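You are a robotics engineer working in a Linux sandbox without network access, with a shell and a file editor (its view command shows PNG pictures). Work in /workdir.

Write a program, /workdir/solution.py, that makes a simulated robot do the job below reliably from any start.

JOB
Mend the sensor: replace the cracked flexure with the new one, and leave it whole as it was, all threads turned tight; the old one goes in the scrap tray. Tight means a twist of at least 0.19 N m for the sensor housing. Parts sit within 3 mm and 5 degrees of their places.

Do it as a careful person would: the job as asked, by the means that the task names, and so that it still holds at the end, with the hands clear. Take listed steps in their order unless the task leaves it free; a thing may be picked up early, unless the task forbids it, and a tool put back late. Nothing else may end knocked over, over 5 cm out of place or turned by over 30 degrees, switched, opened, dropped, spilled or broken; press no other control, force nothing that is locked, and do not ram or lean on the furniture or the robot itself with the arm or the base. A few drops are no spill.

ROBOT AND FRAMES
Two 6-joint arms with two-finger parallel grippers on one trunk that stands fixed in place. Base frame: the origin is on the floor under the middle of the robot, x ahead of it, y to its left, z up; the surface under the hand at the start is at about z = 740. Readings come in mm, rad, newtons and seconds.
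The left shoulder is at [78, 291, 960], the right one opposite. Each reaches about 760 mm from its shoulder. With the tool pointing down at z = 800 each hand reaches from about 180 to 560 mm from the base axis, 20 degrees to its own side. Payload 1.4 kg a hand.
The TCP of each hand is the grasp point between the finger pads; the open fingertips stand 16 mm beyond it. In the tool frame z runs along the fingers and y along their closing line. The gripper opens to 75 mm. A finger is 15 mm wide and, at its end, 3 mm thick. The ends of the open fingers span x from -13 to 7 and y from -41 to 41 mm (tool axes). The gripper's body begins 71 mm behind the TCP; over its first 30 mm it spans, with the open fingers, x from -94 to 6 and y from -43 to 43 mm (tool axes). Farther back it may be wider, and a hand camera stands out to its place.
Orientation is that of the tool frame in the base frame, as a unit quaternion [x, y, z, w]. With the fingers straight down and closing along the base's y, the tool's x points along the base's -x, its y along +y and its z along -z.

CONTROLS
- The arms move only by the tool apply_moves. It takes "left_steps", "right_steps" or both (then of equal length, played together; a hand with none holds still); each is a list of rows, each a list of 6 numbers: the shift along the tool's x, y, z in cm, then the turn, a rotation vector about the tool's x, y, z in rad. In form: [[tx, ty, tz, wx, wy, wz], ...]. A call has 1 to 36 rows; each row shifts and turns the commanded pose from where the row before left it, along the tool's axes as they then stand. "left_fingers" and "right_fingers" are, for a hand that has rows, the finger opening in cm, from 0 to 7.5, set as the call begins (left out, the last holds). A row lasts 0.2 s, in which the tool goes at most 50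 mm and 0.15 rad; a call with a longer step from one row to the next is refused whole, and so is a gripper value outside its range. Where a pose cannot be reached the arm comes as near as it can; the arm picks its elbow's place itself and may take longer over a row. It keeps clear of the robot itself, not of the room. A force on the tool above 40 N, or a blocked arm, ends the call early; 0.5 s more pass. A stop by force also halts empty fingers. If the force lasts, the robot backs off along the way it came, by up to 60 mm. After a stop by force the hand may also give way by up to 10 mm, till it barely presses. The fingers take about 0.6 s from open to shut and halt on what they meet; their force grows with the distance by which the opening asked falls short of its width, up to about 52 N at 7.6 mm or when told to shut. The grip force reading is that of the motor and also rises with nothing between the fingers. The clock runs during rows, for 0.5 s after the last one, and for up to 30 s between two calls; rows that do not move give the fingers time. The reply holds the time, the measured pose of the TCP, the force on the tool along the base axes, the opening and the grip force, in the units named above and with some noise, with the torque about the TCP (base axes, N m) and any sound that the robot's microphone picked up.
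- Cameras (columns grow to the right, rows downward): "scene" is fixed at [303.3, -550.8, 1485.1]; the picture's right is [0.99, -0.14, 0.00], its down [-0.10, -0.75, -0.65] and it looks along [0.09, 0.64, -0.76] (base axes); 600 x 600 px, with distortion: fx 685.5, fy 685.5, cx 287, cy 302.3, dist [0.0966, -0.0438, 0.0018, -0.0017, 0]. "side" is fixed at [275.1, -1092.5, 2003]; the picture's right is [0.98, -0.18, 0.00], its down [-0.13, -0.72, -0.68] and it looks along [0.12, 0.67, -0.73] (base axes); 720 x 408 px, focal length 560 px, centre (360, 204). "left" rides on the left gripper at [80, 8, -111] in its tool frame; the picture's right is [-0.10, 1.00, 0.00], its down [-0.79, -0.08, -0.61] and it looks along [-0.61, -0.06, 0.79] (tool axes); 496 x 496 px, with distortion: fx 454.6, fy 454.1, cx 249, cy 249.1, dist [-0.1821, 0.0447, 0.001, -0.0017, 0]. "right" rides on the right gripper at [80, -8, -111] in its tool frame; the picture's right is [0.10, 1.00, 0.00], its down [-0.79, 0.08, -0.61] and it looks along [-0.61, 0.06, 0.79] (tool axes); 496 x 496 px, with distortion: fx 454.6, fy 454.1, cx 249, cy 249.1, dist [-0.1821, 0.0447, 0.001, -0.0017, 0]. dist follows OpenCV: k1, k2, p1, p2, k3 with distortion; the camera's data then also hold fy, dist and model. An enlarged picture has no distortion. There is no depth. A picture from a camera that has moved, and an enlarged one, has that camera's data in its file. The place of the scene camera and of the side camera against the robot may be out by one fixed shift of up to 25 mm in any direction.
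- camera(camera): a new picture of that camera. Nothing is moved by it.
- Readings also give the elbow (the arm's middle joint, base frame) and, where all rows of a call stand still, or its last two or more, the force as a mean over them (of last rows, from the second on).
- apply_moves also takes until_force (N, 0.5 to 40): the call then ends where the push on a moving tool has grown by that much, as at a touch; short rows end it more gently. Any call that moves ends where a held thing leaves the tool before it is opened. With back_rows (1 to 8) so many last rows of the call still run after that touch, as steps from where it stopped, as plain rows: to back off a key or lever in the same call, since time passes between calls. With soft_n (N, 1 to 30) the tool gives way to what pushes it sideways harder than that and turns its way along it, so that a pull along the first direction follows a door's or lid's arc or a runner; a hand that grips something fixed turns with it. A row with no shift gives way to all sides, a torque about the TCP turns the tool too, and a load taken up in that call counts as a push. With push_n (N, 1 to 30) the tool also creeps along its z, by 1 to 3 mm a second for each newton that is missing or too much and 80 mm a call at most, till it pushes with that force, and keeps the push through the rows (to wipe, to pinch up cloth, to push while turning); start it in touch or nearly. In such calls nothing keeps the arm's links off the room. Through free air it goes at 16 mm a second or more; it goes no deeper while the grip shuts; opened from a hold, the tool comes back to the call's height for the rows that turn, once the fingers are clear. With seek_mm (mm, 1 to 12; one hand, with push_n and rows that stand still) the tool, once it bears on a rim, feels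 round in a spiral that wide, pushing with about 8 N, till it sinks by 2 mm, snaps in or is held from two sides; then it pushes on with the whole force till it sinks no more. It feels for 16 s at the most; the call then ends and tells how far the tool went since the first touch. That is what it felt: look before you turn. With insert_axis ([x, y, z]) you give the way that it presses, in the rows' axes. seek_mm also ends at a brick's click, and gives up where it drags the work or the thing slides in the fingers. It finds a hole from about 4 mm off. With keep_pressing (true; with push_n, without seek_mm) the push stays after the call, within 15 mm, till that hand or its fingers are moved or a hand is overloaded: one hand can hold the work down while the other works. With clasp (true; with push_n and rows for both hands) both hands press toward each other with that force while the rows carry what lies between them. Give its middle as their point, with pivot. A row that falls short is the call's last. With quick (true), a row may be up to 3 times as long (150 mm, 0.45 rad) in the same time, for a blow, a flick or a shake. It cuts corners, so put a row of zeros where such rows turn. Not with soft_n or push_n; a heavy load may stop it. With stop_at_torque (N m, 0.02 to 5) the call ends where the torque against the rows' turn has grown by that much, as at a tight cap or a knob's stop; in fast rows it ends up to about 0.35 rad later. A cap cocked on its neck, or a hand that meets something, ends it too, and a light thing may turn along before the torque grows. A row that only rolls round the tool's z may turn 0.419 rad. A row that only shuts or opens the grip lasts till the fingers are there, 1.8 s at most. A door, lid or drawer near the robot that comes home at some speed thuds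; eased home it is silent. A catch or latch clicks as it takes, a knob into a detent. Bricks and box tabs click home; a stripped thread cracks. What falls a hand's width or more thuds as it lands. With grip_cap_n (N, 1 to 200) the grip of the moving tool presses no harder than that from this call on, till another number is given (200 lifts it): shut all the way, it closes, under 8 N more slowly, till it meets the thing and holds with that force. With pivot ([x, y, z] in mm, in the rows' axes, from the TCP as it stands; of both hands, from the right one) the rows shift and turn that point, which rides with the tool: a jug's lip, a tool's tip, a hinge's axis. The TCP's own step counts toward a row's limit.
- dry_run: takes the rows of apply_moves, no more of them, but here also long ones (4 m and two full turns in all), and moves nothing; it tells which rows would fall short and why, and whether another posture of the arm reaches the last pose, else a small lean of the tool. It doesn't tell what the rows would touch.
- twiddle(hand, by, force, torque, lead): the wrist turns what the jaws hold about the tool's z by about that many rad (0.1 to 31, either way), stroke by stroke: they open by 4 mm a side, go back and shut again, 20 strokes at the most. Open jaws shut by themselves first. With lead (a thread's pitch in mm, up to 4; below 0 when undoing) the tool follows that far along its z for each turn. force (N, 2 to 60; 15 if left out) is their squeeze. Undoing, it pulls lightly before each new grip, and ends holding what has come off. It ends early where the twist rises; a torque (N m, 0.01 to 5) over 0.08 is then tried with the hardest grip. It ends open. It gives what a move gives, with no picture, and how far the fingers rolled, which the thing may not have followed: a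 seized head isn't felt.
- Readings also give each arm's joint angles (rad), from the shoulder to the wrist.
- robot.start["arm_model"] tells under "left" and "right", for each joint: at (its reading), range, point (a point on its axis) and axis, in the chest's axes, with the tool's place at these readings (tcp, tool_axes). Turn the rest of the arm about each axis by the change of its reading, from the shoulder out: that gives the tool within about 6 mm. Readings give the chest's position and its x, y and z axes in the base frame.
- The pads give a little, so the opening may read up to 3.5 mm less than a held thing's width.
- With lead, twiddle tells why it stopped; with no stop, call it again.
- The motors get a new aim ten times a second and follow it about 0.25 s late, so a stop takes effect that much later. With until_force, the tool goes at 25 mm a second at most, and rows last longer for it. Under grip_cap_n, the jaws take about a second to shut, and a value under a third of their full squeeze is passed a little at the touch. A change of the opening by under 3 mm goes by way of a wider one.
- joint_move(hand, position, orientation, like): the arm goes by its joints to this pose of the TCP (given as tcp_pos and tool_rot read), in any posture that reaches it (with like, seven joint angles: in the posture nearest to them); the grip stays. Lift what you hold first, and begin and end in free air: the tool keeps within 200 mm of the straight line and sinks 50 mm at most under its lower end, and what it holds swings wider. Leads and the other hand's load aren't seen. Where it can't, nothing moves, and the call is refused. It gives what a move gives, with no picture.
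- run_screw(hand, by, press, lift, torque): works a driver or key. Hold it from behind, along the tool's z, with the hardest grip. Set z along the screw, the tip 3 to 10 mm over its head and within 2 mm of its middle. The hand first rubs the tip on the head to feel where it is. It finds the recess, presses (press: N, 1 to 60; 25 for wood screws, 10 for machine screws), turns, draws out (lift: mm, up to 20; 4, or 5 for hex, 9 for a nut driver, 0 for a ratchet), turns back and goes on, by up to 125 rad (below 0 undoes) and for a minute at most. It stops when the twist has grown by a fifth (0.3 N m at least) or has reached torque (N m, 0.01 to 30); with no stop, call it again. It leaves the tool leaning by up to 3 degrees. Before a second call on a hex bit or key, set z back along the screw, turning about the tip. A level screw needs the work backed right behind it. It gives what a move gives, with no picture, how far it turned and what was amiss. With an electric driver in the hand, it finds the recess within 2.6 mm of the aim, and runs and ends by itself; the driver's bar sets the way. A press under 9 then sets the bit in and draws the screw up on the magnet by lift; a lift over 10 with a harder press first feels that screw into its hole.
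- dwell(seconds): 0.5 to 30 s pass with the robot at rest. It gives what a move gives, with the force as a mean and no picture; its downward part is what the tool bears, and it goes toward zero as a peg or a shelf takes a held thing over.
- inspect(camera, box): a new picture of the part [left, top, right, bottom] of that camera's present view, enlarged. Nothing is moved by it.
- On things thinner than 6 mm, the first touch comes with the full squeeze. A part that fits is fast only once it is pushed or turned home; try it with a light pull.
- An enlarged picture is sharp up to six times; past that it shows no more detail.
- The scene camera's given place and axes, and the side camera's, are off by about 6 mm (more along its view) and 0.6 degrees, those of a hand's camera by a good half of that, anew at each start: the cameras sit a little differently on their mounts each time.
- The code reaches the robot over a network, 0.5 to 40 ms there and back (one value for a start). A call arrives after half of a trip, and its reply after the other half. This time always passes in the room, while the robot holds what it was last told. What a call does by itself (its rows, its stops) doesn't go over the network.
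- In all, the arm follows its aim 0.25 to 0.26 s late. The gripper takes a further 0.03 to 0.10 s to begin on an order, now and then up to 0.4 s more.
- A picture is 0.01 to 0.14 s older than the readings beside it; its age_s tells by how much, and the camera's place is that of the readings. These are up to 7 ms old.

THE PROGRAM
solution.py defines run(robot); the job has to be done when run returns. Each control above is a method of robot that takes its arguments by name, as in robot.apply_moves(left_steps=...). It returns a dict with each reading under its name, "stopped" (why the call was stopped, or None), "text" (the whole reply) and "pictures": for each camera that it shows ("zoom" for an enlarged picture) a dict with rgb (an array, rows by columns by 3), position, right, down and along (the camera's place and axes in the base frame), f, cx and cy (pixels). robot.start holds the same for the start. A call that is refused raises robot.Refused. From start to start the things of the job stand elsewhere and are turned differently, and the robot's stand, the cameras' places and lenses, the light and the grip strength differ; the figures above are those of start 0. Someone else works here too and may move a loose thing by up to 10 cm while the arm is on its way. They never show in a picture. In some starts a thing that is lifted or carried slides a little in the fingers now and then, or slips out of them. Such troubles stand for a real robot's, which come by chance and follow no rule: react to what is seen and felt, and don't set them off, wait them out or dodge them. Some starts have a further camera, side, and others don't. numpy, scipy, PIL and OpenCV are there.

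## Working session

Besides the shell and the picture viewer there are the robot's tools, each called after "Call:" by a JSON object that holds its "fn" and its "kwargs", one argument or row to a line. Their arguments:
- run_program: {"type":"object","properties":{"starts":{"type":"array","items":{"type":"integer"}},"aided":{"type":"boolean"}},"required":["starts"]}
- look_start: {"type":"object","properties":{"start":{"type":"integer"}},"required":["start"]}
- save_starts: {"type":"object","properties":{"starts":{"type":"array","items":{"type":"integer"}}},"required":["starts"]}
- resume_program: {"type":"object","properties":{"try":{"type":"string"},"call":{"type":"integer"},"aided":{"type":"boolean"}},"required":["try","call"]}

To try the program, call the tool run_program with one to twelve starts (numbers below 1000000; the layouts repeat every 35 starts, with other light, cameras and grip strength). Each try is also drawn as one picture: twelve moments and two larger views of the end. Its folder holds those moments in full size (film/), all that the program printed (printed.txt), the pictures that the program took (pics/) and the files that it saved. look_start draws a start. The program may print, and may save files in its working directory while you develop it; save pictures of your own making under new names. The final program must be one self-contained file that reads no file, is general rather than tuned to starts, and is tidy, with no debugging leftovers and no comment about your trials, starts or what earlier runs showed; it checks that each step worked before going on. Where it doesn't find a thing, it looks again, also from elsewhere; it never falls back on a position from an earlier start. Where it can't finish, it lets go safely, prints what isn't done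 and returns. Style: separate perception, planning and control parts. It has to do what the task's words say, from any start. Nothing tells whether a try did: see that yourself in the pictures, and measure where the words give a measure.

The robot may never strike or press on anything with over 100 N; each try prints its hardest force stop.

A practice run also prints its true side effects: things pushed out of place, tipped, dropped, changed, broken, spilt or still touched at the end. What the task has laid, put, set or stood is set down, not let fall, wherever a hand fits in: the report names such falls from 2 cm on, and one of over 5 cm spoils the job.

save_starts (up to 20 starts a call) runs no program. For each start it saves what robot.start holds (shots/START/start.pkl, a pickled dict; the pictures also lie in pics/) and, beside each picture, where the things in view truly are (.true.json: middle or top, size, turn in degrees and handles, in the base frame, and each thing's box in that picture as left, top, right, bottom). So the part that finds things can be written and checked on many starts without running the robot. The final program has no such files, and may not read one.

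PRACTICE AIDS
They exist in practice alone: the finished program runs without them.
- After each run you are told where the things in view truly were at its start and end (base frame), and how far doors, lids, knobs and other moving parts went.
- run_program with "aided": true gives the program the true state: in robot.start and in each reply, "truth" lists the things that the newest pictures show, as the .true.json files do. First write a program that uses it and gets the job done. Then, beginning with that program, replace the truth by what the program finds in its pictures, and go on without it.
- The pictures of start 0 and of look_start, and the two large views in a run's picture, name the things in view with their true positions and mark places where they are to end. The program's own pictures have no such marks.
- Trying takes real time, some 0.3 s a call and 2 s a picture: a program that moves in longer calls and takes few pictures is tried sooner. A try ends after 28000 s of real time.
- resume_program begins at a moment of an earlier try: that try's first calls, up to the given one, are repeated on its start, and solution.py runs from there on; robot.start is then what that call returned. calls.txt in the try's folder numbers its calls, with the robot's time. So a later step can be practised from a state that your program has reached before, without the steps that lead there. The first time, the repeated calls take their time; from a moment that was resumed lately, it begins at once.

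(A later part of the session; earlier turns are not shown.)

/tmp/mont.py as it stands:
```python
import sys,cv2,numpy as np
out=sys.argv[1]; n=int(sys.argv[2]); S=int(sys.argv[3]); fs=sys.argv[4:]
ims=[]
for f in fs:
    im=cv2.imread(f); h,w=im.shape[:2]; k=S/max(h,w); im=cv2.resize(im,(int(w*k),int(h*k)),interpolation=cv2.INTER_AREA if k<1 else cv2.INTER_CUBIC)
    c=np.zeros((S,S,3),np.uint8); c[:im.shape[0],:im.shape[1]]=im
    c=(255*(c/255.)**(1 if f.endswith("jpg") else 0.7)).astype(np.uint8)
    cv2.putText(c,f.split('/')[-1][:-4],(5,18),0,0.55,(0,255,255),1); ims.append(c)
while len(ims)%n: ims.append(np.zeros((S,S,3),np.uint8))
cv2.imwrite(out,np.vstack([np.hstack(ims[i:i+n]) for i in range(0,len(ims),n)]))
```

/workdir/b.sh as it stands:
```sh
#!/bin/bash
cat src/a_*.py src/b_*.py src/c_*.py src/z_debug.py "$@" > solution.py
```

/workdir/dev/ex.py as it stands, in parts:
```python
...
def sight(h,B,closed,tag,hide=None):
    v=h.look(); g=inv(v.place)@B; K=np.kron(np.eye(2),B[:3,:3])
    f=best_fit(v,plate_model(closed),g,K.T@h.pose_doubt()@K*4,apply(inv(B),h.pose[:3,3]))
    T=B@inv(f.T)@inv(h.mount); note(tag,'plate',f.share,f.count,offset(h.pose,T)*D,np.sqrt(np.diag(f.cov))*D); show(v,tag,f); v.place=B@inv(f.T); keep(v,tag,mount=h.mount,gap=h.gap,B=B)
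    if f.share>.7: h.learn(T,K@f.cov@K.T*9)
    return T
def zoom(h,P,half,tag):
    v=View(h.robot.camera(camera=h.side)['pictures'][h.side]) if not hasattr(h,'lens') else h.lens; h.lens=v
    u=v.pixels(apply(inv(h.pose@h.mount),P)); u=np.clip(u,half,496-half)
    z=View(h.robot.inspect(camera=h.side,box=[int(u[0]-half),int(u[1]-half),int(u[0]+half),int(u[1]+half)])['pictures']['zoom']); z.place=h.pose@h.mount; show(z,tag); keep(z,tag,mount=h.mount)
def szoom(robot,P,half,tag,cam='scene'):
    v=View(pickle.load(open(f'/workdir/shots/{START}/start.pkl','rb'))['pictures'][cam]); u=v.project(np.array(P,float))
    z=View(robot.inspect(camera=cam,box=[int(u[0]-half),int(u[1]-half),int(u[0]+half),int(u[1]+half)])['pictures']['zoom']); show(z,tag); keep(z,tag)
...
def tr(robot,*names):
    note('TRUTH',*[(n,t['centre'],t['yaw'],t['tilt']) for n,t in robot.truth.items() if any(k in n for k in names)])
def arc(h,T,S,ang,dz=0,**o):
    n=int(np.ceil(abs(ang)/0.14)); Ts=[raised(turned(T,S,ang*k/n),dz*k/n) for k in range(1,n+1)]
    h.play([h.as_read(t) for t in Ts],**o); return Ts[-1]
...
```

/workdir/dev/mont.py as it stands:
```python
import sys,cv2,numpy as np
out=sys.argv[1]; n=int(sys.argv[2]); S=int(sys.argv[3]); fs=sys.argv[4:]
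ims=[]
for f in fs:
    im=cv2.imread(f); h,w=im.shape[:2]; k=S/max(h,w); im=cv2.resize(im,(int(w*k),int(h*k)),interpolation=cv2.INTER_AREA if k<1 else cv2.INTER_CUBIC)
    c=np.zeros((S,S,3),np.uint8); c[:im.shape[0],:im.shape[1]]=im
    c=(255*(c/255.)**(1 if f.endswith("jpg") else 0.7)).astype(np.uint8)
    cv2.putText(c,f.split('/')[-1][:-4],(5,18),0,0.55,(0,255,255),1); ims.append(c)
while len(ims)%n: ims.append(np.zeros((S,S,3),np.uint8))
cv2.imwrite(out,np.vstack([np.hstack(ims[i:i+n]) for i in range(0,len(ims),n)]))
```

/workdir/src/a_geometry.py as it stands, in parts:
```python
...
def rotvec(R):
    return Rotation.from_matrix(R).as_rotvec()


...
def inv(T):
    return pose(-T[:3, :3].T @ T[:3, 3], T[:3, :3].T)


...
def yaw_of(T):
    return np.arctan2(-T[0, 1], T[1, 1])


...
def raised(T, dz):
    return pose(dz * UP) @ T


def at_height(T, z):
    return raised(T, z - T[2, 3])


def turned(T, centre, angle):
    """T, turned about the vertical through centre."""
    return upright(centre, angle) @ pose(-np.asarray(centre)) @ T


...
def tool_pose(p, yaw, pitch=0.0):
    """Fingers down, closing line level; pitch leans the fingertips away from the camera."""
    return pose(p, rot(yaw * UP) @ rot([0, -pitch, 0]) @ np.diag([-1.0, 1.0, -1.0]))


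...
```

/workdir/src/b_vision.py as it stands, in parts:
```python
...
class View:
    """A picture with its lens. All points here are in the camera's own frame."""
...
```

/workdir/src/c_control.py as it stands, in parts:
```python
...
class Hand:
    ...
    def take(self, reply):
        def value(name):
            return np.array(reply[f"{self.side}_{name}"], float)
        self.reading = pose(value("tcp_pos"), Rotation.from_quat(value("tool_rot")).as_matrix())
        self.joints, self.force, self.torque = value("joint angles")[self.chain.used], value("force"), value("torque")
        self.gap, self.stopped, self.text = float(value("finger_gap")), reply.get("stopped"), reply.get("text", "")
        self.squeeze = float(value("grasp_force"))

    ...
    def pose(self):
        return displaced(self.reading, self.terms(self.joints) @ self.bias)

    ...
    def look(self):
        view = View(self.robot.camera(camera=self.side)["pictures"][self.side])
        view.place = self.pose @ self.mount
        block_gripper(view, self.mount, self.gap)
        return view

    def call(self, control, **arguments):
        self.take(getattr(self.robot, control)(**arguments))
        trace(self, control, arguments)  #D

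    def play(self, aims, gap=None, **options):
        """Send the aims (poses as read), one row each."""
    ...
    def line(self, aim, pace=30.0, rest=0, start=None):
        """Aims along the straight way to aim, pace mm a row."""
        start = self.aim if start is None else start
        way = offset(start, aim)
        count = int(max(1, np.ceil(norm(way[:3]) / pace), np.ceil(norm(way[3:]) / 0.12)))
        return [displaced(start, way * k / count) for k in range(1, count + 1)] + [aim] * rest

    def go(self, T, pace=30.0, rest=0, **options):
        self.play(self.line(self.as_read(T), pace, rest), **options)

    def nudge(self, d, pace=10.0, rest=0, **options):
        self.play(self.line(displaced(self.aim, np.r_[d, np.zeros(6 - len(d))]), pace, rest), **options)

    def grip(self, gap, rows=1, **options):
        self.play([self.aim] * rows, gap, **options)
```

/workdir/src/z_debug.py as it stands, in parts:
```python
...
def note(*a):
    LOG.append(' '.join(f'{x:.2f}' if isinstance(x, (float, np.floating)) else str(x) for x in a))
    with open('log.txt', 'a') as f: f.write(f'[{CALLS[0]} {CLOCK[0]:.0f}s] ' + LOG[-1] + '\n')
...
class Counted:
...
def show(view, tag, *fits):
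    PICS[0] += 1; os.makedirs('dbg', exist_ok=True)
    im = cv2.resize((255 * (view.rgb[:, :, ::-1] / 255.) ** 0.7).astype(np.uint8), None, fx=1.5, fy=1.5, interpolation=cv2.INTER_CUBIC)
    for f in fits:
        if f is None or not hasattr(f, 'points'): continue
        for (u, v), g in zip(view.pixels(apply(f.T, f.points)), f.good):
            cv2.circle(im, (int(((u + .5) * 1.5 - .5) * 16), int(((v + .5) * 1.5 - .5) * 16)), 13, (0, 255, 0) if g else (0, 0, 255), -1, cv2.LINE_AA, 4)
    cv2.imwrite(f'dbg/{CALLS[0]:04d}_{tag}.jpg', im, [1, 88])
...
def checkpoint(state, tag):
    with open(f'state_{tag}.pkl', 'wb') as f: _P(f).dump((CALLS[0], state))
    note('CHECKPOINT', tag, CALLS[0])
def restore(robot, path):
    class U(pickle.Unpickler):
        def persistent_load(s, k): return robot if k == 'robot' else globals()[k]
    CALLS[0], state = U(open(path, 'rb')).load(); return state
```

View /workdir/runs/012_start0/film.png

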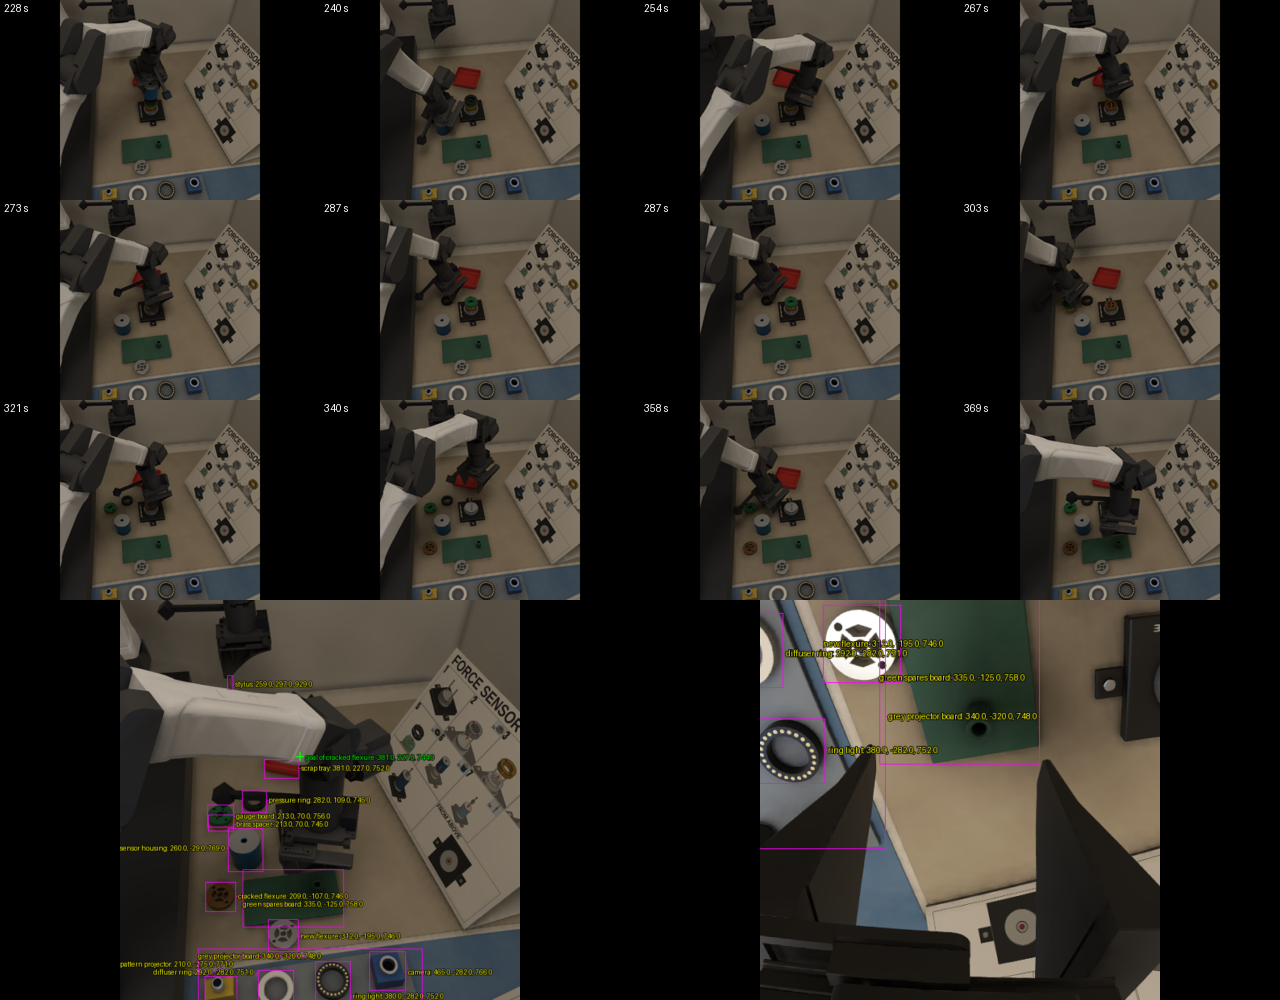

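```bash
cd /workdir; cat > dev/e10.py <<'EOF'
def rows_of(start,aims):
    rows=[]
    for aim in aims:
        step=inv(start)@aim; rows.append([float(v) for v in np.r_[step[:3,3]/10,rotvec(step[:3,:3])]]); start=aim
    return rows
def run(robot):
    robot=Counted(robot); S=np.array([375,40,740.]); B=pose(S)
    L,R=restore(robot,'/workdir/runs/011_start0/state_h.pkl'); L.take(robot.start); R.take(robot.start)
    R.go(raised(R.pose,50))
    for y,yaw,pitch in ((0,0,.35),(-150,0,.35),(-250,0,.35),(-330,0,.35),(0,0,0),(-150,0,0),(-100,1.57,0.2),(-200,1.57,0.2),(-100,-1.2,0.2)):
      for z in (757,810,880):
        xs=np.arange(300,139,-10)
        r=robot.dry_run(right_steps=rows_of(R.aim,[tool_pose([300,y,900],yaw,pitch)]+[tool_pose([x,y,z],yaw,pitch) for x in xs]))
        note(y,yaw,pitch,z,[k for k in r if k!='text'] if z==757 and y==0 else '',r['text'][:260].replace('\n',' | '))
    T=tool_pose([258,-30.5,776.8],1.0,.35); R.go(at_height(T,880)); R.go(T,20,rest=1); R.grip(0,rows=6,grip_cap_n=25)
    R.go(at_height(T,872)); T=tool_pose(S+[0,0,125],1.75,.35); R.go(at_height(T,872),rest=1); sight(R,B,False,'s'); tr(robot,'housing')
    h=np.array(robot.truth['sensor housing']['centre']); R.nudge(np.r_[S[:2]-h[:2],0],rest=1); zoom(R,S+[0,0,70],130,'z')
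    R.play(R.line(raised(R.aim,-75),4),until_force=8); robot.camera(camera='scene'); tr(robot,'housing')
    checkpoint((L,R),'l')
    T=tool_pose(S+[0,0,R.pose[2,3]-740-2],1.75,.35)
    for k in range(10):
        Tk=arc(R,T,S,-2.4,stop_at_torque=0.3); st=R.stopped; robot.camera(camera='scene'); tr(robot,'housing')
        if st: break
        R.grip(75,rows=2); arc(R,Tk,S,2.4); R.grip(0,rows=5)
    checkpoint((L,R),'m')
    R.call('dwell',seconds=1)
EOF
./b.sh dev/ex.py dev/e10.py
```

```text
(no output)
```

Call:
{"fn": "resume_program", "kwargs": {
  "try": "011_start0",
  "call": 174,
  "aided": true
}}

```text
start 0: the program ran to its end; ended at 363 s after 76 calls; force stops 0; side effects: sensor housing is still touched; sensor stylus is still touched; picture: runs/013_start0/film.png
truly, at the start (base frame, mm): new flexure middle [312.0, -195.0, 746.0], turned 34.0 degrees; stylus middle [375.0, 40.0, 821.0], turned -90.0 degrees; sensor housing middle [375.0, 40.0, 793.0], turned -90.0 degrees; scrap tray top [381.0, 227.0, 744.0], turned -113.0 degrees; green spares board middle [335.0, -125.0, 758.0], turned -90.0 degrees; scrap tray middle [381.0, 227.0, 752.0], turned -113.0 degrees; pattern projector middle [210.0, -275.0, 771.0], turned -90.0 degrees; diffuser ring middle [292.0, -282.0, 751.0], turned -90.0 degrees; ring light middle [380.0, -282.0, 752.0], turned -90.0 degrees; marker ball middle [200.0, -340.0, 761.0], turned -90.0 degrees; grey projector board middle [340.0, -320.0, 748.0], turned -90.0 degrees; knurled nut middle [255.0, -365.0, 754.0], turned -90.0 degrees; spacer middle [310.0, -365.0, 761.0], turned -90.0 degrees; camera middle [465.0, -282.0, 766.0], turned -90.0 degrees; lens cap middle [385.0, -362.0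, 752.0], turned -90.0 degrees; long lens middle [465.0, -360.0, 774.0], turned -90.0 degrees
truly, at the end (base frame, mm): new flexure middle [312.0, -195.0, 746.0], turned 34.0 degrees; brass spacer middle [375.0, 40.0, 789.0], turned -90.0 degrees; gauge board middle [375.0, 40.0, 800.0], turned -90.0 degrees; pressure ring middle [375.0, 40.0, 811.0], turned -90.0 degrees; stylus middle [259.0, 297.0, 929.0], turned 3.0 degrees; sensor housing middle [375.0, 40.0, 793.0], turned -68.0 degrees; cracked flexure middle [375.0, 40.0, 778.0], turned -90.0 degrees; scrap tray top [381.0, 227.0, 744.0], turned -113.0 degrees; green spares board middle [335.0, -125.0, 758.0], turned -90.0 degrees; scrap tray middle [381.0, 227.0, 752.0], turned -113.0 degrees; force sensor leaflet middle [676.0, -4.0, 873.0], turned -81.0 degrees; ring light middle [380.0, -282.0, 752.0], turned -90.0 degrees; camera middle [465.0, -282.0, 766.0], turned -90.0 degrees; diffuser ring middle [292.0, -282.0, 751.0], turned -90.0 degrees; pattern projector middle [210.0, -275.0, 771.0], turned -90.0 degrees; grey projector board middle [340.0, -320.0, 748.0], turned -90.0 degrees
```

```bash
cd /workdir; cut -c1-330 runs/013_start0/trace.txt | grep -v "fingers=7.5"; cut -c1-250 runs/013_start0/log.txt
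```

```text
[175 255s] r  right_steps=2 p=[372.6  37.3 885.7] lag=[ -2.   -1.5 -11.6] yaw=-28 F=[-0.2  0.  -0.3] T=[ 0.   -0.05  0.05] gap=74.9 sq=0.1  right hand out of reach, approached as far as the arm can: row 2 (row 2: joint 4 at its end (1 is at the shoulder); short by 10.0 mm and 0.0 rad)
[203 259s] r  right_steps=13 p=[255.2 -30.8 869.1] lag=[ -2.9  -0.5 -10.6] yaw=57 F=[ 2.5  3.6 -0.8] T=[-0.07 -0.01 -0.07] gap=74.9 sq=0.1  
[204 261s] r  right_steps=7 p=[255.4 -29.7 767. ] lag=[-2.8  0.4 -9.6] yaw=57 F=[-1.8 -0.5  1.6] T=[-0.09  0.01 -0.03] gap=74.9 sq=0.0  
[205 264s] r  right_steps=6 grip_cap_n=25 right_fingers=0.0 p=[255.2 -29.4 766.9] lag=[-3.   0.6 -9.7] yaw=57 F=[-0.1  0.1 -0.3] T=[ 0.03  0.02 -0.02] gap=57.3 sq=24.8  
[206 265s] r  right_steps=4 p=[254.2 -32.9 860.6] lag=[ -3.8  -2.6 -11. ] yaw=57 F=[ 0.1 -0.3 -3.3] T=[ 0.04 -0.05  0.03] gap=57.3 sq=24.3  
[207 267s] r  right_steps=8 p=[373.2  37.8 862.2] lag=[-2.1 -2.6 -9.3] yaw=99 F=[-6.2 -5.1 -2.2] T=[-0.04 -0.06 -0.06] gap=57.3 sq=24.4  
[209 268s] r  right_steps=2 p=[376.2  42.1 862.1] lag=[-2.2 -1.6 -9.7] yaw=99 F=[-3.5 -4.3 -1. ] T=[-0.03 -0.05 -0.03] gap=57.3 sq=24.5  
[211 273s] r  right_steps=19 until_force=8 p=[374.8  42.1 799.1] lag=[-3.5 -2.1  1.5] yaw=100 F=[3.7 4.4 0.3] T=[-0.17  0.21 -0.02] gap=57.3 sq=24.6 stopped in row 19 (right hand): the force on the tool changed by as much as was asked; the commanded pose now lies on the row's line, as far along as the tool got stopped in row 19 
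[213 277s] r  right_steps=18 stop_at_torque=0.3 p=[376.2  40.5 798. ] lag=[1.  0.1 2.1] yaw=-36 F=[-4.4 -7.3  4.4] T=[ 0.26 -0.14  0.1 ] gap=57.3 sq=24.2  
[216 282s] r  right_steps=18 p=[377.5  44.  796.5] lag=[ 1.8  3.5 -0.2] yaw=100 F=[-6.  -4.4  1.9] T=[ 0.02 -0.03 -0.06] gap=74.9 sq=0.1  
[217 285s] r  right_steps=5 right_fingers=0.0 p=[374.7  43.4 795.8] lag=[-1.   2.8 -0.8] yaw=100 F=[-3.  -1.1  0.3] T=[ 0.14 -0.15  0.02] gap=57.3 sq=25.7  
[218 289s] r  right_steps=18 stop_at_torque=0.3 p=[376.9  40.4 795.7] lag=[ 1.6 -0.  -0.3] yaw=-37 F=[ -6.  -10.1  -0.2] T=[ 0.39 -0.17  0.1 ] gap=57.3 sq=24.9  
[221 295s] r  right_steps=18 p=[377.2  43.2 796. ] lag=[ 1.5  2.7 -0.7] yaw=100 F=[-6.1 -5.7  1.3] T=[ 0.02 -0.05 -0.07] gap=74.9 sq=0.2  
[222 297s] r  right_steps=5 right_fingers=0.0 p=[375.4  42.3 795. ] lag=[-0.3  1.7 -1.6] yaw=100 F=[ 2.1  3.7 -0.8] T=[-0.07 -0.25 -0.04] gap=57.3 sq=25.8  
[223 301s] r  right_steps=18 stop_at_torque=0.3 p=[376.2  40.5 795.4] lag=[ 1.   0.1 -0.6] yaw=-37 F=[ 0.5 -1.6 -1.2] T=[-0.14  0.18  0.09] gap=57.3 sq=25.6  
[226 307s] r  right_steps=18 p=[377.5  43.5 795.7] lag=[ 1.8  2.9 -1. ] yaw=100 F=[-5.  -5.2  0.2] T=[ 0.   -0.05 -0.05] gap=74.9 sq=0.2  
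[227 309s] r  right_steps=5 right_fingers=0.0 p=[375.3  41.9 793.7] lag=[-0.3  1.3 -2.9] yaw=100 F=[ 1.8  3.5 -0.8] T=[-0.15 -0.02 -0.02] gap=57.3 sq=24.0  
[228 313s] r  right_steps=18 stop_at_torque=0.3 p=[375.8  40.9 793.8] lag=[ 0.5  0.5 -2.3] yaw=-37 F=[-5.  -9.  -0.9] T=[ 0.16 -0.09  0.11] gap=57.3 sq=24.0  
[231 319s] r  right_steps=18 p=[377.4  43.6 796.5] lag=[ 1.7  3.1 -0.2] yaw=100 F=[-6.  -4.6  0.8] T=[ 0.   -0.06 -0.09] gap=74.9 sq=0.0  
[232 321s] r  right_steps=5 right_fingers=0.0 p=[375.1  42.3 794.8] lag=[-0.5  1.8 -1.8] yaw=100 F=[2.1 4.  0.1] T=[-0.1  -0.04 -0.04] gap=57.6 sq=25.5  
[233 325s] r  right_steps=18 stop_at_torque=0.3 p=[376.3  40.6 794.8] lag=[ 1.1  0.2 -1.2] yaw=-36 F=[-1.4 -3.1 -1.3] T=[-0.15  0.2   0.04] gap=57.6 sq=25.0  
[236 331s] r  right_steps=18 p=[377.7  42.8 796.5] lag=[ 2.   2.3 -0.2] yaw=100 F=[-4.8 -4.6 -0.3] T=[-0.01 -0.07 -0.04] gap=74.9 sq=0.2  
[237 333s] r  right_steps=5 right_fingers=0.0 p=[375.   42.3 795.6] lag=[-0.7  1.7 -1. ] yaw=100 F=[2.3 2.3 1. ] T=[-0.19  0.17  0.06] gap=57.3 sq=25.6  
[238 337s] r  right_steps=18 stop_at_torque=0.3 p=[376.   40.7 795.8] lag=[ 0.8  0.4 -0.3] yaw=-36 F=[-1.8 -5.5 -2.2] T=[-0.37  0.36  0.05] gap=57.3 sq=25.7  
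[241 343s] r  right_steps=18 p=[378.1  44.1 796.9] lag=[2.4 3.6 0.1] yaw=100 F=[1.6 1.3 0.8] T=[-0.03 -0.01 -0.1 ] gap=74.9 sq=0.0  
[242 345s] r  right_steps=5 right_fingers=0.0 p=[375.   43.2 796.1] lag=[-0.7  2.6 -0.5] yaw=100 F=[4.  3.4 2.2] T=[-0.15  0.24  0.02] gap=57.3 sq=25.7  
[243 349s] r  right_steps=18 stop_at_torque=0.3 p=[376.9  40.1 795.9] lag=[ 1.7 -0.3 -0.1] yaw=-36 F=[-2.3 -5.5  1.2] T=[-0.04  0.16  0.08] gap=57.3 sq=25.4  
[246 355s] r  right_steps=18 p=[378.3  43.7 796.3] lag=[ 2.6  3.1 -0.4] yaw=100 F=[-6.  -5.4  1.8] T=[-0.02 -0.06 -0.04] gap=74.9 sq=0.0  
[247 357s] r  right_steps=5 right_fingers=0.0 p=[375.2  42.3 795.4] lag=[-0.5  1.7 -1.2] yaw=100 F=[2.9 3.7 1. ] T=[-0.15  0.2  -0.04] gap=57.3 sq=24.4  
[248 362s] r  right_steps=18 stop_at_torque=0.3 p=[376.3  40.3 795.5] lag=[ 1.8  0.5 -1. ] yaw=-20 F=[3.7 4.7 1.8] T=[-0.23  0.1  -0.25] gap=57.3 sq=24.1 stopped in row 17 (right hand): the torque grew by the amount asked; the commanded pose is now the measured one stopped in row 17 (right hand): the torque grew by the amount as
[250 363s] r dwell seconds=1 p=[376.2  40.3 795.5] lag=[ 1.7  0.5 -1. ] yaw=-20 F=[3.8 4.6 1.6] T=[-0.27  0.19 -0.14] gap=57.3 sq=24.4  
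[176 255s] 0 0 0.35 757 ['stopped', 'right hand would fall short', 'truth', 'pictures'] right hand would fall short: row 2, 3, 4, 5, 6, 7, 8, 9, 10, 11, 12, 13, 14, 15, 16, 17, 18 (row 2: the arm would meet the robot's body; short by 35.0 mm and 0.0 
[177 255s] 0 0 0.35 810  right hand would fall short: row 13, 14, 15, 16, 17, 18 (row 13: the arm would meet the robot's body; short by 6.0 mm and 0.0 rad; no clear posture reaches the last pose from here)
[178 255s] 0 0 0.35 880  right hand would fall short: row 16, 17, 18 (row 16: the arm would meet the robot's body; short by 10.0 mm and 0.0 rad; no clear posture reaches the last pose from here)
[179 255s] -150 0 0.35 757  right hand would fall short: row 2, 3, 4, 5, 6, 7, 8, 9, 10, 11, 12, 13, 14, 15, 16, 17, 18 (row 2: the arm would meet the robot's body; short by 37.0 mm and 0.0 rad; no clear posture reaches the last pose from here)
[180 255s] -150 0 0.35 810  right hand would fall short: row 13, 14, 15, 16, 17, 18 (row 13: the arm would meet the robot's body; short by 7.0 mm and 0.0 rad; no clear posture reaches the last pose from here)
[181 255s] -150 0 0.35 880  right hand would fall short: row 16, 17, 18 (row 16: the arm would meet the robot's body; short by 11.0 mm and 0.0 rad; no clear posture reaches the last pose from here)
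[182 255s] -250 0 0.35 757  right hand would fall short: row 2, 3, 4, 5, 6, 7, 8, 9, 10, 11, 12, 13, 14, 15, 16, 17, 18 (row 2: the arm would meet the robot's body; short by 38.0 mm and 0.0 rad; no clear posture reaches the last pose from here)
[183 255s] -250 0 0.35 810  right hand would fall short: row 8, 9, 10, 11, 12, 13, 14, 15, 16, 17, 18 (row 8: the arm would meet the robot's body; short by 4.0 mm and 0.0 rad; no clear posture reaches the last pose from here)
[184 255s] -250 0 0.35 880  right hand would fall short: row 7, 8, 9, 10, 11, 12, 13, 14, 15, 16, 17, 18 (row 7: the arm would meet the robot's body; short by 11.0 mm and 0.0 rad; no clear posture reaches the last pose from here)
[185 255s] -330 0 0.35 757  right hand would fall short: row 2, 3, 4, 5, 6, 7, 8, 9, 10, 11, 12, 13, 14, 15, 16, 17, 18 (row 2: the arm would meet the robot's body; short by 37.0 mm and 0.0 rad; no clear posture reaches the last pose from here)
[186 255s] -330 0 0.35 810  right hand would fall short: row 8, 9, 10, 11, 12, 13, 14, 15, 16, 17, 18 (row 8: the arm would meet the robot's body; short by 7.0 mm and 0.0 rad; no clear posture reaches the last pose from here)
[187 255s] -330 0 0.35 880  right hand would fall short: row 7, 8, 9, 10, 11, 12, 13, 14, 15, 16, 17, 18 (row 7: the arm would meet the robot's body; short by 11.0 mm and 0.0 rad; no clear posture reaches the last pose from here)
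[188 255s] 0 0 0 757 ['stopped', 'right hand would fall short', 'truth', 'pictures'] right hand would fall short: row 7, 8, 9, 10, 11, 12, 13, 14, 15, 16, 17, 18 (row 7: the arm would meet the robot's body; short by 10.0 mm and 0.0 rad; no clear post
[189 255s] 0 0 0 810  right hand would fall short: row 15, 16, 17, 18 (row 15: the arm would meet the robot's body; short by 5.0 mm and 0.0 rad; no clear posture reaches the last pose from here)
[190 255s] 0 0 0 880  right hand would fall short: row 15, 16, 17, 18 (row 15: the arm would meet the robot's body; short by 5.0 mm and 0.0 rad; no clear posture reaches the last pose from here)
[191 255s] -150 0 0 757  right hand would fall short: row 7, 8, 9, 10, 11, 12, 13, 14, 15, 16, 17, 18 (row 7: the arm would meet the robot's body; short by 11.0 mm and 0.0 rad; no clear posture reaches the last pose from here)
[192 255s] -150 0 0 810  right hand would fall short: row 15, 16, 17, 18 (row 15: the arm would meet the robot's body; short by 5.0 mm and 0.0 rad; no clear posture reaches the last pose from here)
[193 255s] -150 0 0 880  right hand would fall short: row 15, 16, 17, 18 (row 15: the arm would meet the robot's body; short by 5.0 mm and 0.0 rad; no clear posture reaches the last pose from here)
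[194 255s] -100 1.57 0.20 757  right hand would fall short: row 10, 11, 12, 13, 14, 15, 16, 17, 18 (row 10: the arm would meet the robot's body; short by 11.0 mm and 0.0 rad; no clear posture reaches the last pose from here)
[195 255s] -100 1.57 0.20 810  right hand would fall short: row 10, 11, 12, 13, 14, 15, 16, 17, 18 (row 10: the arm would meet the robot's body; short by 11.0 mm and 0.0 rad; no clear posture reaches the last pose from here)
[196 255s] -100 1.57 0.20 880  right hand would fall short: row 12, 13, 14, 15, 16, 17, 18 (row 12: the arm would meet the robot's body; short by 9.0 mm and 0.0 rad; no clear posture reaches the last pose from here; it does with the tool turned by [0
[197 255s] -200 1.57 0.20 757  right hand would fall short: row 10, 11, 12, 13, 14, 15, 16, 17, 18 (row 10: the arm would meet the robot's body; short by 11.0 mm and 0.0 rad; no clear posture reaches the last pose from here)
[198 255s] -200 1.57 0.20 810  right hand would fall short: row 10, 11, 12, 13, 14, 15, 16, 17, 18 (row 10: the arm would meet the robot's body; short by 11.0 mm and 0.0 rad; no clear posture reaches the last pose from here)
[199 255s] -200 1.57 0.20 880  right hand would fall short: row 12, 13, 14, 15, 16, 17, 18 (row 12: the arm would meet the robot's body; short by 9.0 mm and 0.0 rad; no clear posture reaches the last pose from here)
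[200 255s] -100 -1.20 0.20 757  right hand would fall short: row 10, 11, 12, 13, 14, 15, 16, 17, 18 (row 10: the arm would meet the robot's body; short by 13.0 mm and 0.0 rad; no clear posture reaches the last pose from here)
[201 255s] -100 -1.20 0.20 810  right hand would fall short: row 10, 11, 12, 13, 14, 15, 16, 17, 18 (row 10: joint 6 at its end (1 is at the shoulder); short by 12.0 mm and 0.0 rad; no clear posture reaches the last pose from here)
[202 255s] -100 -1.20 0.20 880  right hand would fall short: row 10, 11, 12, 13, 14, 15, 16, 17, 18 (row 10: joint 6 at its end (1 is at the shoulder); short by 8.0 mm and 0.0 rad; no clear posture reaches the last pose from here)
[208 267s] s plate 1.00 48 [-0.7   0.7   0.77  0.11  0.09  0.28] [1.07 0.99 0.27 0.38 0.5  0.15]
[208 267s] TRUTH ('sensor housing', [372.0, 37.0, 862.0], -71.0, 0)
[212 273s] TRUTH ('sensor housing', [375.0, 40.0, 797.0], -71.0, 0)
[212 273s] CHECKPOINT l 212
[214 277s] TRUTH ('sensor housing', [375.0, 40.0, 797.0], 152.0, 0)
[219 289s] TRUTH ('sensor housing', [375.0, 40.0, 796.0], 15.0, 0)
[224 301s] TRUTH ('sensor housing', [375.0, 40.0, 796.0], -122.0, 0)
[229 313s] TRUTH ('sensor housing', [375.0, 40.0, 795.0], 101.0, 0)
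[234 325s] TRUTH ('sensor housing', [375.0, 40.0, 795.0], -35.0, 0)
[239 337s] TRUTH ('sensor housing', [375.0, 40.0, 794.0], -172.0, 0)
[244 349s] TRUTH ('sensor housing', [375.0, 40.0, 793.0], 51.0, 0)
[249 362s] TRUTH ('sensor housing', [375.0, 40.0, 793.0], -68.0, 0)
[249 362s] CHECKPOINT m 249
```

```bash
cd /workdir; cat > dev/e11.py <<'EOF'
def run(robot):
    robot=Counted(robot); S=np.array([375,40,740.]); B=pose(S)
    L,R=restore(robot,'/workdir/runs/013_start0/state_m.pkl'); L.take(robot.start); R.take(robot.start)
    def steps(n,a,every=2):
        for k in range(n):
            t=turned(R.aim,R.reading[:3,3],a); R.play([t]*3)
            if k%every==every-1: robot.camera(camera='scene')
            note('cmd',np.degrees(yaw_of(R.aim)),'read',np.degrees(yaw_of(R.reading)),'T',R.torque,'F',R.force,robot.truth.get('sensor housing',{}).get('yaw'),R.stopped or '', 'sound' in R.text and R.text[R.text.find('sound'):][:80])
    steps(12,-0.04)
    R.grip(75,rows=3); robot.camera(camera='scene'); tr(robot,'housing'); T=tool_pose(S+[0,0,60],1.5,.35); R.go(T); R.grip(0,rows=5,grip_cap_n=200); note('hard',R.squeeze)
    steps(16,-0.05)
    R.grip(75,rows=3); robot.camera(camera='scene'); tr(robot,'housing'); R.go(T); R.grip(0,rows=5)
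    steps(16,0.05)
EOF
./b.sh dev/ex.py dev/e11.py
```

```text
(no output)
```

Call:
{"fn": "resume_program", "kwargs": {
  "try": "013_start0",
  "call": 249,
  "aided": true
}}

```text
start 0: the program ran to its end; ended at 427 s after 74 calls; force stops 0; side effects: sensor housing is still touched; sensor stylus is still touched; picture: runs/014_start0/film.png
truly, at the start (base frame, mm): new flexure middle [312.0, -195.0, 746.0], turned 34.0 degrees; stylus middle [375.0, 40.0, 821.0], turned -90.0 degrees; sensor housing middle [375.0, 40.0, 793.0], turned -90.0 degrees; scrap tray top [381.0, 227.0, 744.0], turned -113.0 degrees; green spares board middle [335.0, -125.0, 758.0], turned -90.0 degrees; scrap tray middle [381.0, 227.0, 752.0], turned -113.0 degrees; pattern projector middle [210.0, -275.0, 771.0], turned -90.0 degrees; diffuser ring middle [292.0, -282.0, 751.0], turned -90.0 degrees; ring light middle [380.0, -282.0, 752.0], turned -90.0 degrees; marker ball middle [200.0, -340.0, 761.0], turned -90.0 degrees; grey projector board middle [340.0, -320.0, 748.0], turned -90.0 degrees; knurled nut middle [255.0, -365.0, 754.0], turned -90.0 degrees; spacer middle [310.0, -365.0, 761.0], turned -90.0 degrees; camera middle [465.0, -282.0, 766.0], turned -90.0 degrees; lens cap middle [385.0, -362.0, 752.0], turned -90.0 degrees; long lens middle [465.0, -360.0, 774.0], turned -90.0 degrees
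truly, at the end (base frame, mm): new flexure middle [312.0, -195.0, 746.0], turned 34.0 degrees; brass spacer middle [375.0, 40.0, 789.0], turned -90.0 degrees; gauge board middle [375.0, 40.0, 800.0], turned -90.0 degrees; pressure ring middle [375.0, 40.0, 811.0], turned -90.0 degrees; stylus middle [259.0, 297.0, 929.0], turned 3.0 degrees; sensor housing middle [375.0, 40.0, 793.0], turned -31.0 degrees; cracked flexure middle [375.0, 40.0, 778.0], turned -90.0 degrees; scrap tray top [381.0, 227.0, 744.0], turned -113.0 degrees; green spares board middle [335.0, -125.0, 758.0], turned -90.0 degrees; scrap tray middle [381.0, 227.0, 752.0], turned -113.0 degrees; force sensor leaflet middle [676.0, -4.0, 873.0], turned -81.0 degrees; ring light middle [380.0, -282.0, 752.0], turned -90.0 degrees; diffuser ring middle [292.0, -282.0, 751.0], turned -90.0 degrees; camera middle [465.0, -282.0, 766.0], turned -90.0 degrees; pattern projector middle [210.0, -275.0, 771.0], turned -90.0 degrees; grey projector board middle [340.0, -320.0, 748.0], turned -90.0 degrees
```

```bash
cd /workdir; cut -c1-250 runs/014_start0/log.txt; grep -v "lag.*sq=[0-9.]* *$" runs/014_start0/trace.txt | cut -c1-300
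```

```text
[250 363s] cmd -20.16 read -18.22 T [ 0.36 -0.16  0.3 ] F [-3.8 -5.  -0.7] -68.00  False
[252 364s] cmd -22.45 read -19.81 T [ 0.35 -0.17  0.37] F [-4.6 -7.1 -1.6] -69.00  False
[253 365s] cmd -24.74 read -21.82 T [ 0.25 -0.11  0.38] F [-4.9 -5.9 -1.4] -71.00  False
[255 366s] cmd -27.03 read -24.08 T [0.01 0.02 0.38] F [-2.4 -3.1  0.2] -73.00  False
[256 368s] cmd -29.33 read -25.76 T [ 0.2  -0.05  0.57] F [-3.1 -5.2  1.1] -74.00  False
[258 369s] cmd -31.62 read -27.91 T [ 0.36 -0.12  0.51] F [-3.7 -6.   0.7] -74.00  False
[259 370s] cmd -33.91 read -29.86 T [ 0.49 -0.19  0.65] F [-4.5 -7.1  0.3] -74.00  False
[261 371s] cmd -36.20 read -32.93 T [ 0.27 -0.04  0.44] F [-3.5 -6.2  1.6] -74.00  False
[262 372s] cmd -38.49 read -34.99 T [0.1  0.07 0.48] F [3.5 3.  1.8] -74.00  False
[264 374s] cmd -40.79 read -37.46 T [ 0.24 -0.07  0.47] F [3.3 2.7 2. ] -74.00  False
[265 375s] cmd -43.08 read -39.59 T [ 0.31 -0.22  0.58] F [-3.9 -6.2  1.3] -74.00  False
[267 376s] cmd -45.37 read -41.50 T [ 0.27 -0.15  0.6 ] F [-4.1 -7.7  1.1] -74.00  False
[269 377s] TRUTH ('sensor housing', [375.0, 40.0, 793.0], -74.0, 0)
[271 384s] hard 52.50
[272 385s] cmd 85.19 read 88.05 T [-0.12  0.43  0.49] F [4.2 4.8 2.6] -74.00  False
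[274 386s] cmd 82.33 read 87.52 T [-0.04  0.24  0.74] F [4.9 2.6 2.2] -74.00  False
[275 387s] cmd 79.46 read 84.41 T [0.02 0.24 0.74] F [4.  3.  2.6] -74.00  False
[277 388s] cmd 76.60 read 82.24 T [0.02 0.35 0.81] F [3.4 0.3 0.9] -74.00  False
[278 390s] cmd 73.73 read 80.24 T [0.07 0.07 0.98] F [ 0.4 -2.9  1.2] -74.00  False
[280 391s] cmd 70.87 read 75.94 T [-0.03  0.2   0.72] F [ 1.6  0.  -0.2] -74.00  False
[281 392s] cmd 68.00 read 73.96 T [0.04 0.17 0.87] F [2.  0.4 1.1] -74.00  False
[283 393s] cmd 65.14 read 69.33 T [-0.06 -0.06  0.53] F [ 2.1  3.2 -0.2] -74.00  False
[284 394s] cmd 62.27 read 66.14 T [-0.02 -0.04  0.45] F [5.2 4.5 0. ] -74.00  False
[286 395s] cmd 59.41 read 64.20 T [ 0.07 -0.1   0.65] F [-2.4 -2.  -0.2] -74.00  False
[287 397s] cmd 56.54 read 60.53 T [ 0.07 -0.01  0.45] F [4.4 3.  1.3] -74.00  False
[289 398s] cmd 53.68 read 57.23 T [-0.18  0.02  0.37] F [ 4.8  4.4 -0.3] -74.00  False
[290 399s] cmd 50.81 read 55.01 T [-0.08  0.12  0.52] F [6.1 4.4 0.4] -74.00  False
[292 400s] cmd 47.95 read 53.19 T [-0.03  0.12  0.8 ] F [ 5.3  2.5 -0.8] -74.00  False
[293 402s] cmd 45.08 read 49.58 T [0.   0.23 0.66] F [ 6.5  4.  -0.4] -74.00  False
[295 403s] cmd 42.22 read 47.23 T [0.03 0.2  0.73] F [ 7.4  3.1 -0.4] -74.00  False
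[297 404s] TRUTH ('sensor housing', [375.0, 40.0, 793.0], -74.0, 0)
[300 409s] cmd 90.92 read 89.21 T [-0.13  0.06 -0.33] F [-2.  -0.8  0.6] -73.00  False
[302 410s] cmd 93.79 read 92.19 T [ 0.07 -0.04 -0.36] F [-4.6 -3.5  0.2] -70.00  False
[303 412s] cmd 96.65 read 95.07 T [ 0.11 -0.09 -0.42] F [-3.8 -4.   0.3] -68.00  False
[305 413s] cmd 99.52 read 97.72 T [ 0.    0.28 -0.4 ] F [-3.2 -3.   0.9] -65.00  False
[306 414s] cmd 102.38 read 100.95 T [ 0.11 -0.05 -0.31] F [-3.9 -3.8  1.2] -62.00  False
[308 415s] cmd 105.25 read 104.03 T [ 0.03  0.35 -0.32] F [-4.3 -3.3  0.1] -59.00  False
[309 416s] cmd 108.11 read 106.87 T [ 0.15 -0.03 -0.27] F [-5.1 -3.7  1.2] -56.00  False
[311 418s] cmd 110.97 read 109.87 T [-0.04  0.53 -0.2 ] F [-2.3 -2.6  1.7] -53.00  False
[312 419s] cmd 113.84 read 112.46 T [-0.31  0.99 -0.14] F [3.1 0.7 0.6] -51.00  False
[314 420s] cmd 116.70 read 116.09 T [ 0.05  0.37 -0.11] F [-2.7 -4.1  1.2] -47.00  False
[315 421s] cmd 119.57 read 118.69 T [-0.45  0.9  -0.1 ] F [-1.  -2.3  1.6] -45.00  False
[317 422s] cmd 122.43 read 121.37 T [-0.46  0.91 -0.11] F [6.2 4.6 3.4] -42.00  False
[318 423s] cmd 125.30 read 123.67 T [-0.51  1.09 -0.14] F [-0.1 -2.7  0.8] -40.00  False
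[320 425s] cmd 128.16 read 127.03 T [-0.62  0.97 -0.09] F [ 0.7 -0.6  1.3] -36.00  False
[321 426s] cmd 131.03 read 130.10 T [-0.51  0.9  -0.06] F [4.6 2.1 3.1] -33.00  False
[323 427s] cmd 133.89 read 132.68 T [-0.63  1.05 -0.11] F [-0.4 -2.8  2.6] -31.00  False
```

```bash
cd /workdir; cat > dev/e12.py <<'EOF'
def run(robot):
    robot=Counted(robot); S=np.array([375,40,740.]); B=pose(S)
    L,R=restore(robot,'/workdir/runs/006_start0/state_a.pkl'); L.take(robot.start); R.take(robot.start)
    L.nudge(np.array([0,0,2.]),rest=1); L.grip(0,rows=6,grip_cap_n=25)
    def steps(n,dz):
        for k in range(n):
            L.nudge(np.array([0,0,dz]),rest=2)
            if k%2: robot.camera(camera='scene')
            note('z',L.aim[2,3],L.reading[2,3],'F',L.force,robot.truth.get('stylus',{}).get('centre'),L.stopped or '',[l for l in L.text.split('\n') if 'ound' in l or 'click' in l])
    steps(8,2.5); steps(12,-2.5); steps(10,2.5)
    L.nudge(np.array([0,0,45.]),5); zoom(L,L.pose[:3,3]-[0,0,45],70,'z'); tr(robot,'stylus')
    L.go(tool_pose(S+[-60,0,175],0.,0),rest=1); szoom(robot,L.pose[:3,3]-[0,0,30],45,'sc')
    R.go(tool_pose([450,-150,900],0.3,0.7),rest=1); v=R.look(); show(v,'leaf')
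    z=View(robot.inspect(camera='right',box=[130,60,380,310])['pictures']['zoom']); show(z,'leaf')
EOF
./b.sh dev/ex.py dev/e12.py
```

```text
(no output)
```

Call:
{"fn": "resume_program", "kwargs": {
  "try": "006_start0",
  "call": 30,
  "aided": true
}}

```text
start 0: the program ran to its end; ended at 74 s after 54 calls; force stops 0; side effects: sensor stylus is still touched; picture: runs/015_start0/film.png
truly, at the start (base frame, mm): new flexure middle [312.0, -195.0, 746.0], turned 34.0 degrees; stylus middle [375.0, 40.0, 821.0], turned -90.0 degrees; sensor housing middle [375.0, 40.0, 793.0], turned -90.0 degrees; scrap tray top [381.0, 227.0, 744.0], turned -113.0 degrees; green spares board middle [335.0, -125.0, 758.0], turned -90.0 degrees; scrap tray middle [381.0, 227.0, 752.0], turned -113.0 degrees; pattern projector middle [210.0, -275.0, 771.0], turned -90.0 degrees; diffuser ring middle [292.0, -282.0, 751.0], turned -90.0 degrees; ring light middle [380.0, -282.0, 752.0], turned -90.0 degrees; marker ball middle [200.0, -340.0, 761.0], turned -90.0 degrees; grey projector board middle [340.0, -320.0, 748.0], turned -90.0 degrees; knurled nut middle [255.0, -365.0, 754.0], turned -90.0 degrees; spacer middle [310.0, -365.0, 761.0], turned -90.0 degrees; camera middle [465.0, -282.0, 766.0], turned -90.0 degrees; lens cap middle [385.0, -362.0, 752.0], turned -90.0 degrees; long lens middle [465.0, -360.0, 774.0], turned -90.0 degrees
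truly, at the end (base frame, mm): new flexure middle [312.0, -195.0, 746.0], turned 34.0 degrees; stylus middle [311.0, 41.0, 890.0], turned -61.0 degrees; sensor housing middle [375.0, 40.0, 793.0], turned -90.0 degrees; scrap tray top [381.0, 227.0, 744.0], turned -113.0 degrees; green spares board middle [335.0, -125.0, 758.0], turned -90.0 degrees; camera middle [465.0, -282.0, 766.0], turned -90.0 degrees; ring light middle [380.0, -282.0, 752.0], turned -90.0 degrees; long lens middle [465.0, -360.0, 774.0], turned -90.0 degrees; scrap tray middle [381.0, 227.0, 752.0], turned -113.0 degrees; diffuser ring middle [292.0, -282.0, 751.0], turned -90.0 degrees; grey projector board middle [340.0, -320.0, 748.0], turned -90.0 degrees; lens cap middle [385.0, -362.0, 752.0], turned -90.0 degrees; force sensor leaflet middle [676.0, -4.0, 873.0], turned -81.0 degrees; spacer middle [310.0, -365.0, 761.0], turned -90.0 degrees; pattern projector middle [210.0, -275.0, 771.0], turned -90.0 degrees; knurled nut middle [255.0, -365.0, 754.0], turned -90.0 degrees
```

```bash
cd /workdir; cut -c1-200 runs/015_start0/log.txt; python3 dev/mont.py /tmp/m.png 2 700 runs/015_start0/dbg/*.jpg
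```

```text
[33 34s] z 845.65 843.40 F [-2.6  0.4 -2.1] [375.0, 41.0, 822.0]  []
[35 35s] z 848.15 845.90 F [-2.   2.  -0.8] [375.0, 41.0, 825.0]  []
[36 36s] z 850.65 847.20 F [-0.2 -0.2 -2.8] [375.0, 41.0, 826.0]  []
[38 37s] z 853.15 849.50 F [ 0.6 -1.  -2.8] [375.0, 41.0, 828.0]  []
[39 38s] z 855.65 852.10 F [ 0.6 -0.6 -2.4] [375.0, 41.0, 831.0]  []
[41 39s] z 858.15 855.20 F [-0.4 -0.3 -2.9] [375.0, 41.0, 834.0]  []
[42 40s] z 860.65 857.90 F [ 0.9 -1.6 -1.7] [375.0, 41.0, 836.0]  []
[44 42s] z 863.15 861.70 F [ 5.5 -4.6  0. ] [375.0, 41.0, 840.0]  []
[45 43s] z 860.65 859.70 F [-0.2 -0.9 -0.4] [375.0, 41.0, 839.0]  []
[47 44s] z 858.15 858.60 F [ 0.8 -0.5  1.2] [375.0, 41.0, 838.0]  []
[48 45s] z 855.65 855.60 F [ 2.5 -2.1  0. ] [375.0, 41.0, 835.0]  []
[50 46s] z 853.15 854.10 F [-1.9 -0.1  1. ] [375.0, 41.0, 834.0]  []
[51 48s] z 850.65 850.90 F [-3.4  2.8 -0.4] [375.0, 41.0, 831.0]  []
[53 49s] z 848.15 849.40 F [-0.8  0.5  1.6] [375.0, 41.0, 829.0]  []
[54 50s] z 845.65 847.00 F [ 0.6 -0.9  0.9] [375.0, 41.0, 826.0]  []
[56 51s] z 843.15 844.70 F [-0.9 -0.2  1.6] [375.0, 41.0, 824.0]  []
[57 52s] z 840.65 842.20 F [-1.5  0.9  2.1] [375.0, 41.0, 822.0]  []
[59 54s] z 838.15 841.80 F [ 5.  -4.9  8.2] [375.0, 41.0, 822.0]  []
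[60 55s] z 835.65 841.10 F [ 5.3 -3.9 12.5] [375.0, 41.0, 822.0]  []
[62 56s] z 833.15 840.60 F [ 0.8 -0.5 13.2] [375.0, 41.0, 822.0]  []
[63 57s] z 835.65 840.90 F [-0.9  0.5 11. ] [375.0, 41.0, 822.0]  []
[65 58s] z 838.15 841.40 F [-4.6  3.2  6.6] [375.0, 41.0, 822.0]  []
[66 59s] z 840.65 841.70 F [-6.1  4.7  1.7] [375.0, 41.0, 822.0]  []
[68 60s] z 843.15 842.70 F [-5.7  5.4  0.4] [375.0, 41.0, 822.0]  []
[69 62s] z 845.65 844.50 F [ 2.  -2.1 -0.4] [375.0, 41.0, 824.0]  []
[71 63s] z 848.15 845.60 F [-1.7  1.  -2. ] [375.0, 41.0, 824.0]  []
[72 64s] z 850.65 848.00 F [-1.4  0.8 -2.9] [375.0, 41.0, 827.0]  []
[74 65s] z 853.15 850.30 F [ 0.4 -0.1 -2.9] [375.0, 41.0, 829.0]  []
[75 66s] z 855.65 852.80 F [ 0.  -0.5 -3. ] [375.0, 41.0, 831.0]  []
[77 68s] z 858.15 854.50 F [ 1.5 -0.9 -2.5] [375.0, 41.0, 833.0]  []
[79 70s] TRUTH ('stylus', [375.0, 41.0, 879.0], -89.0, 2)
```

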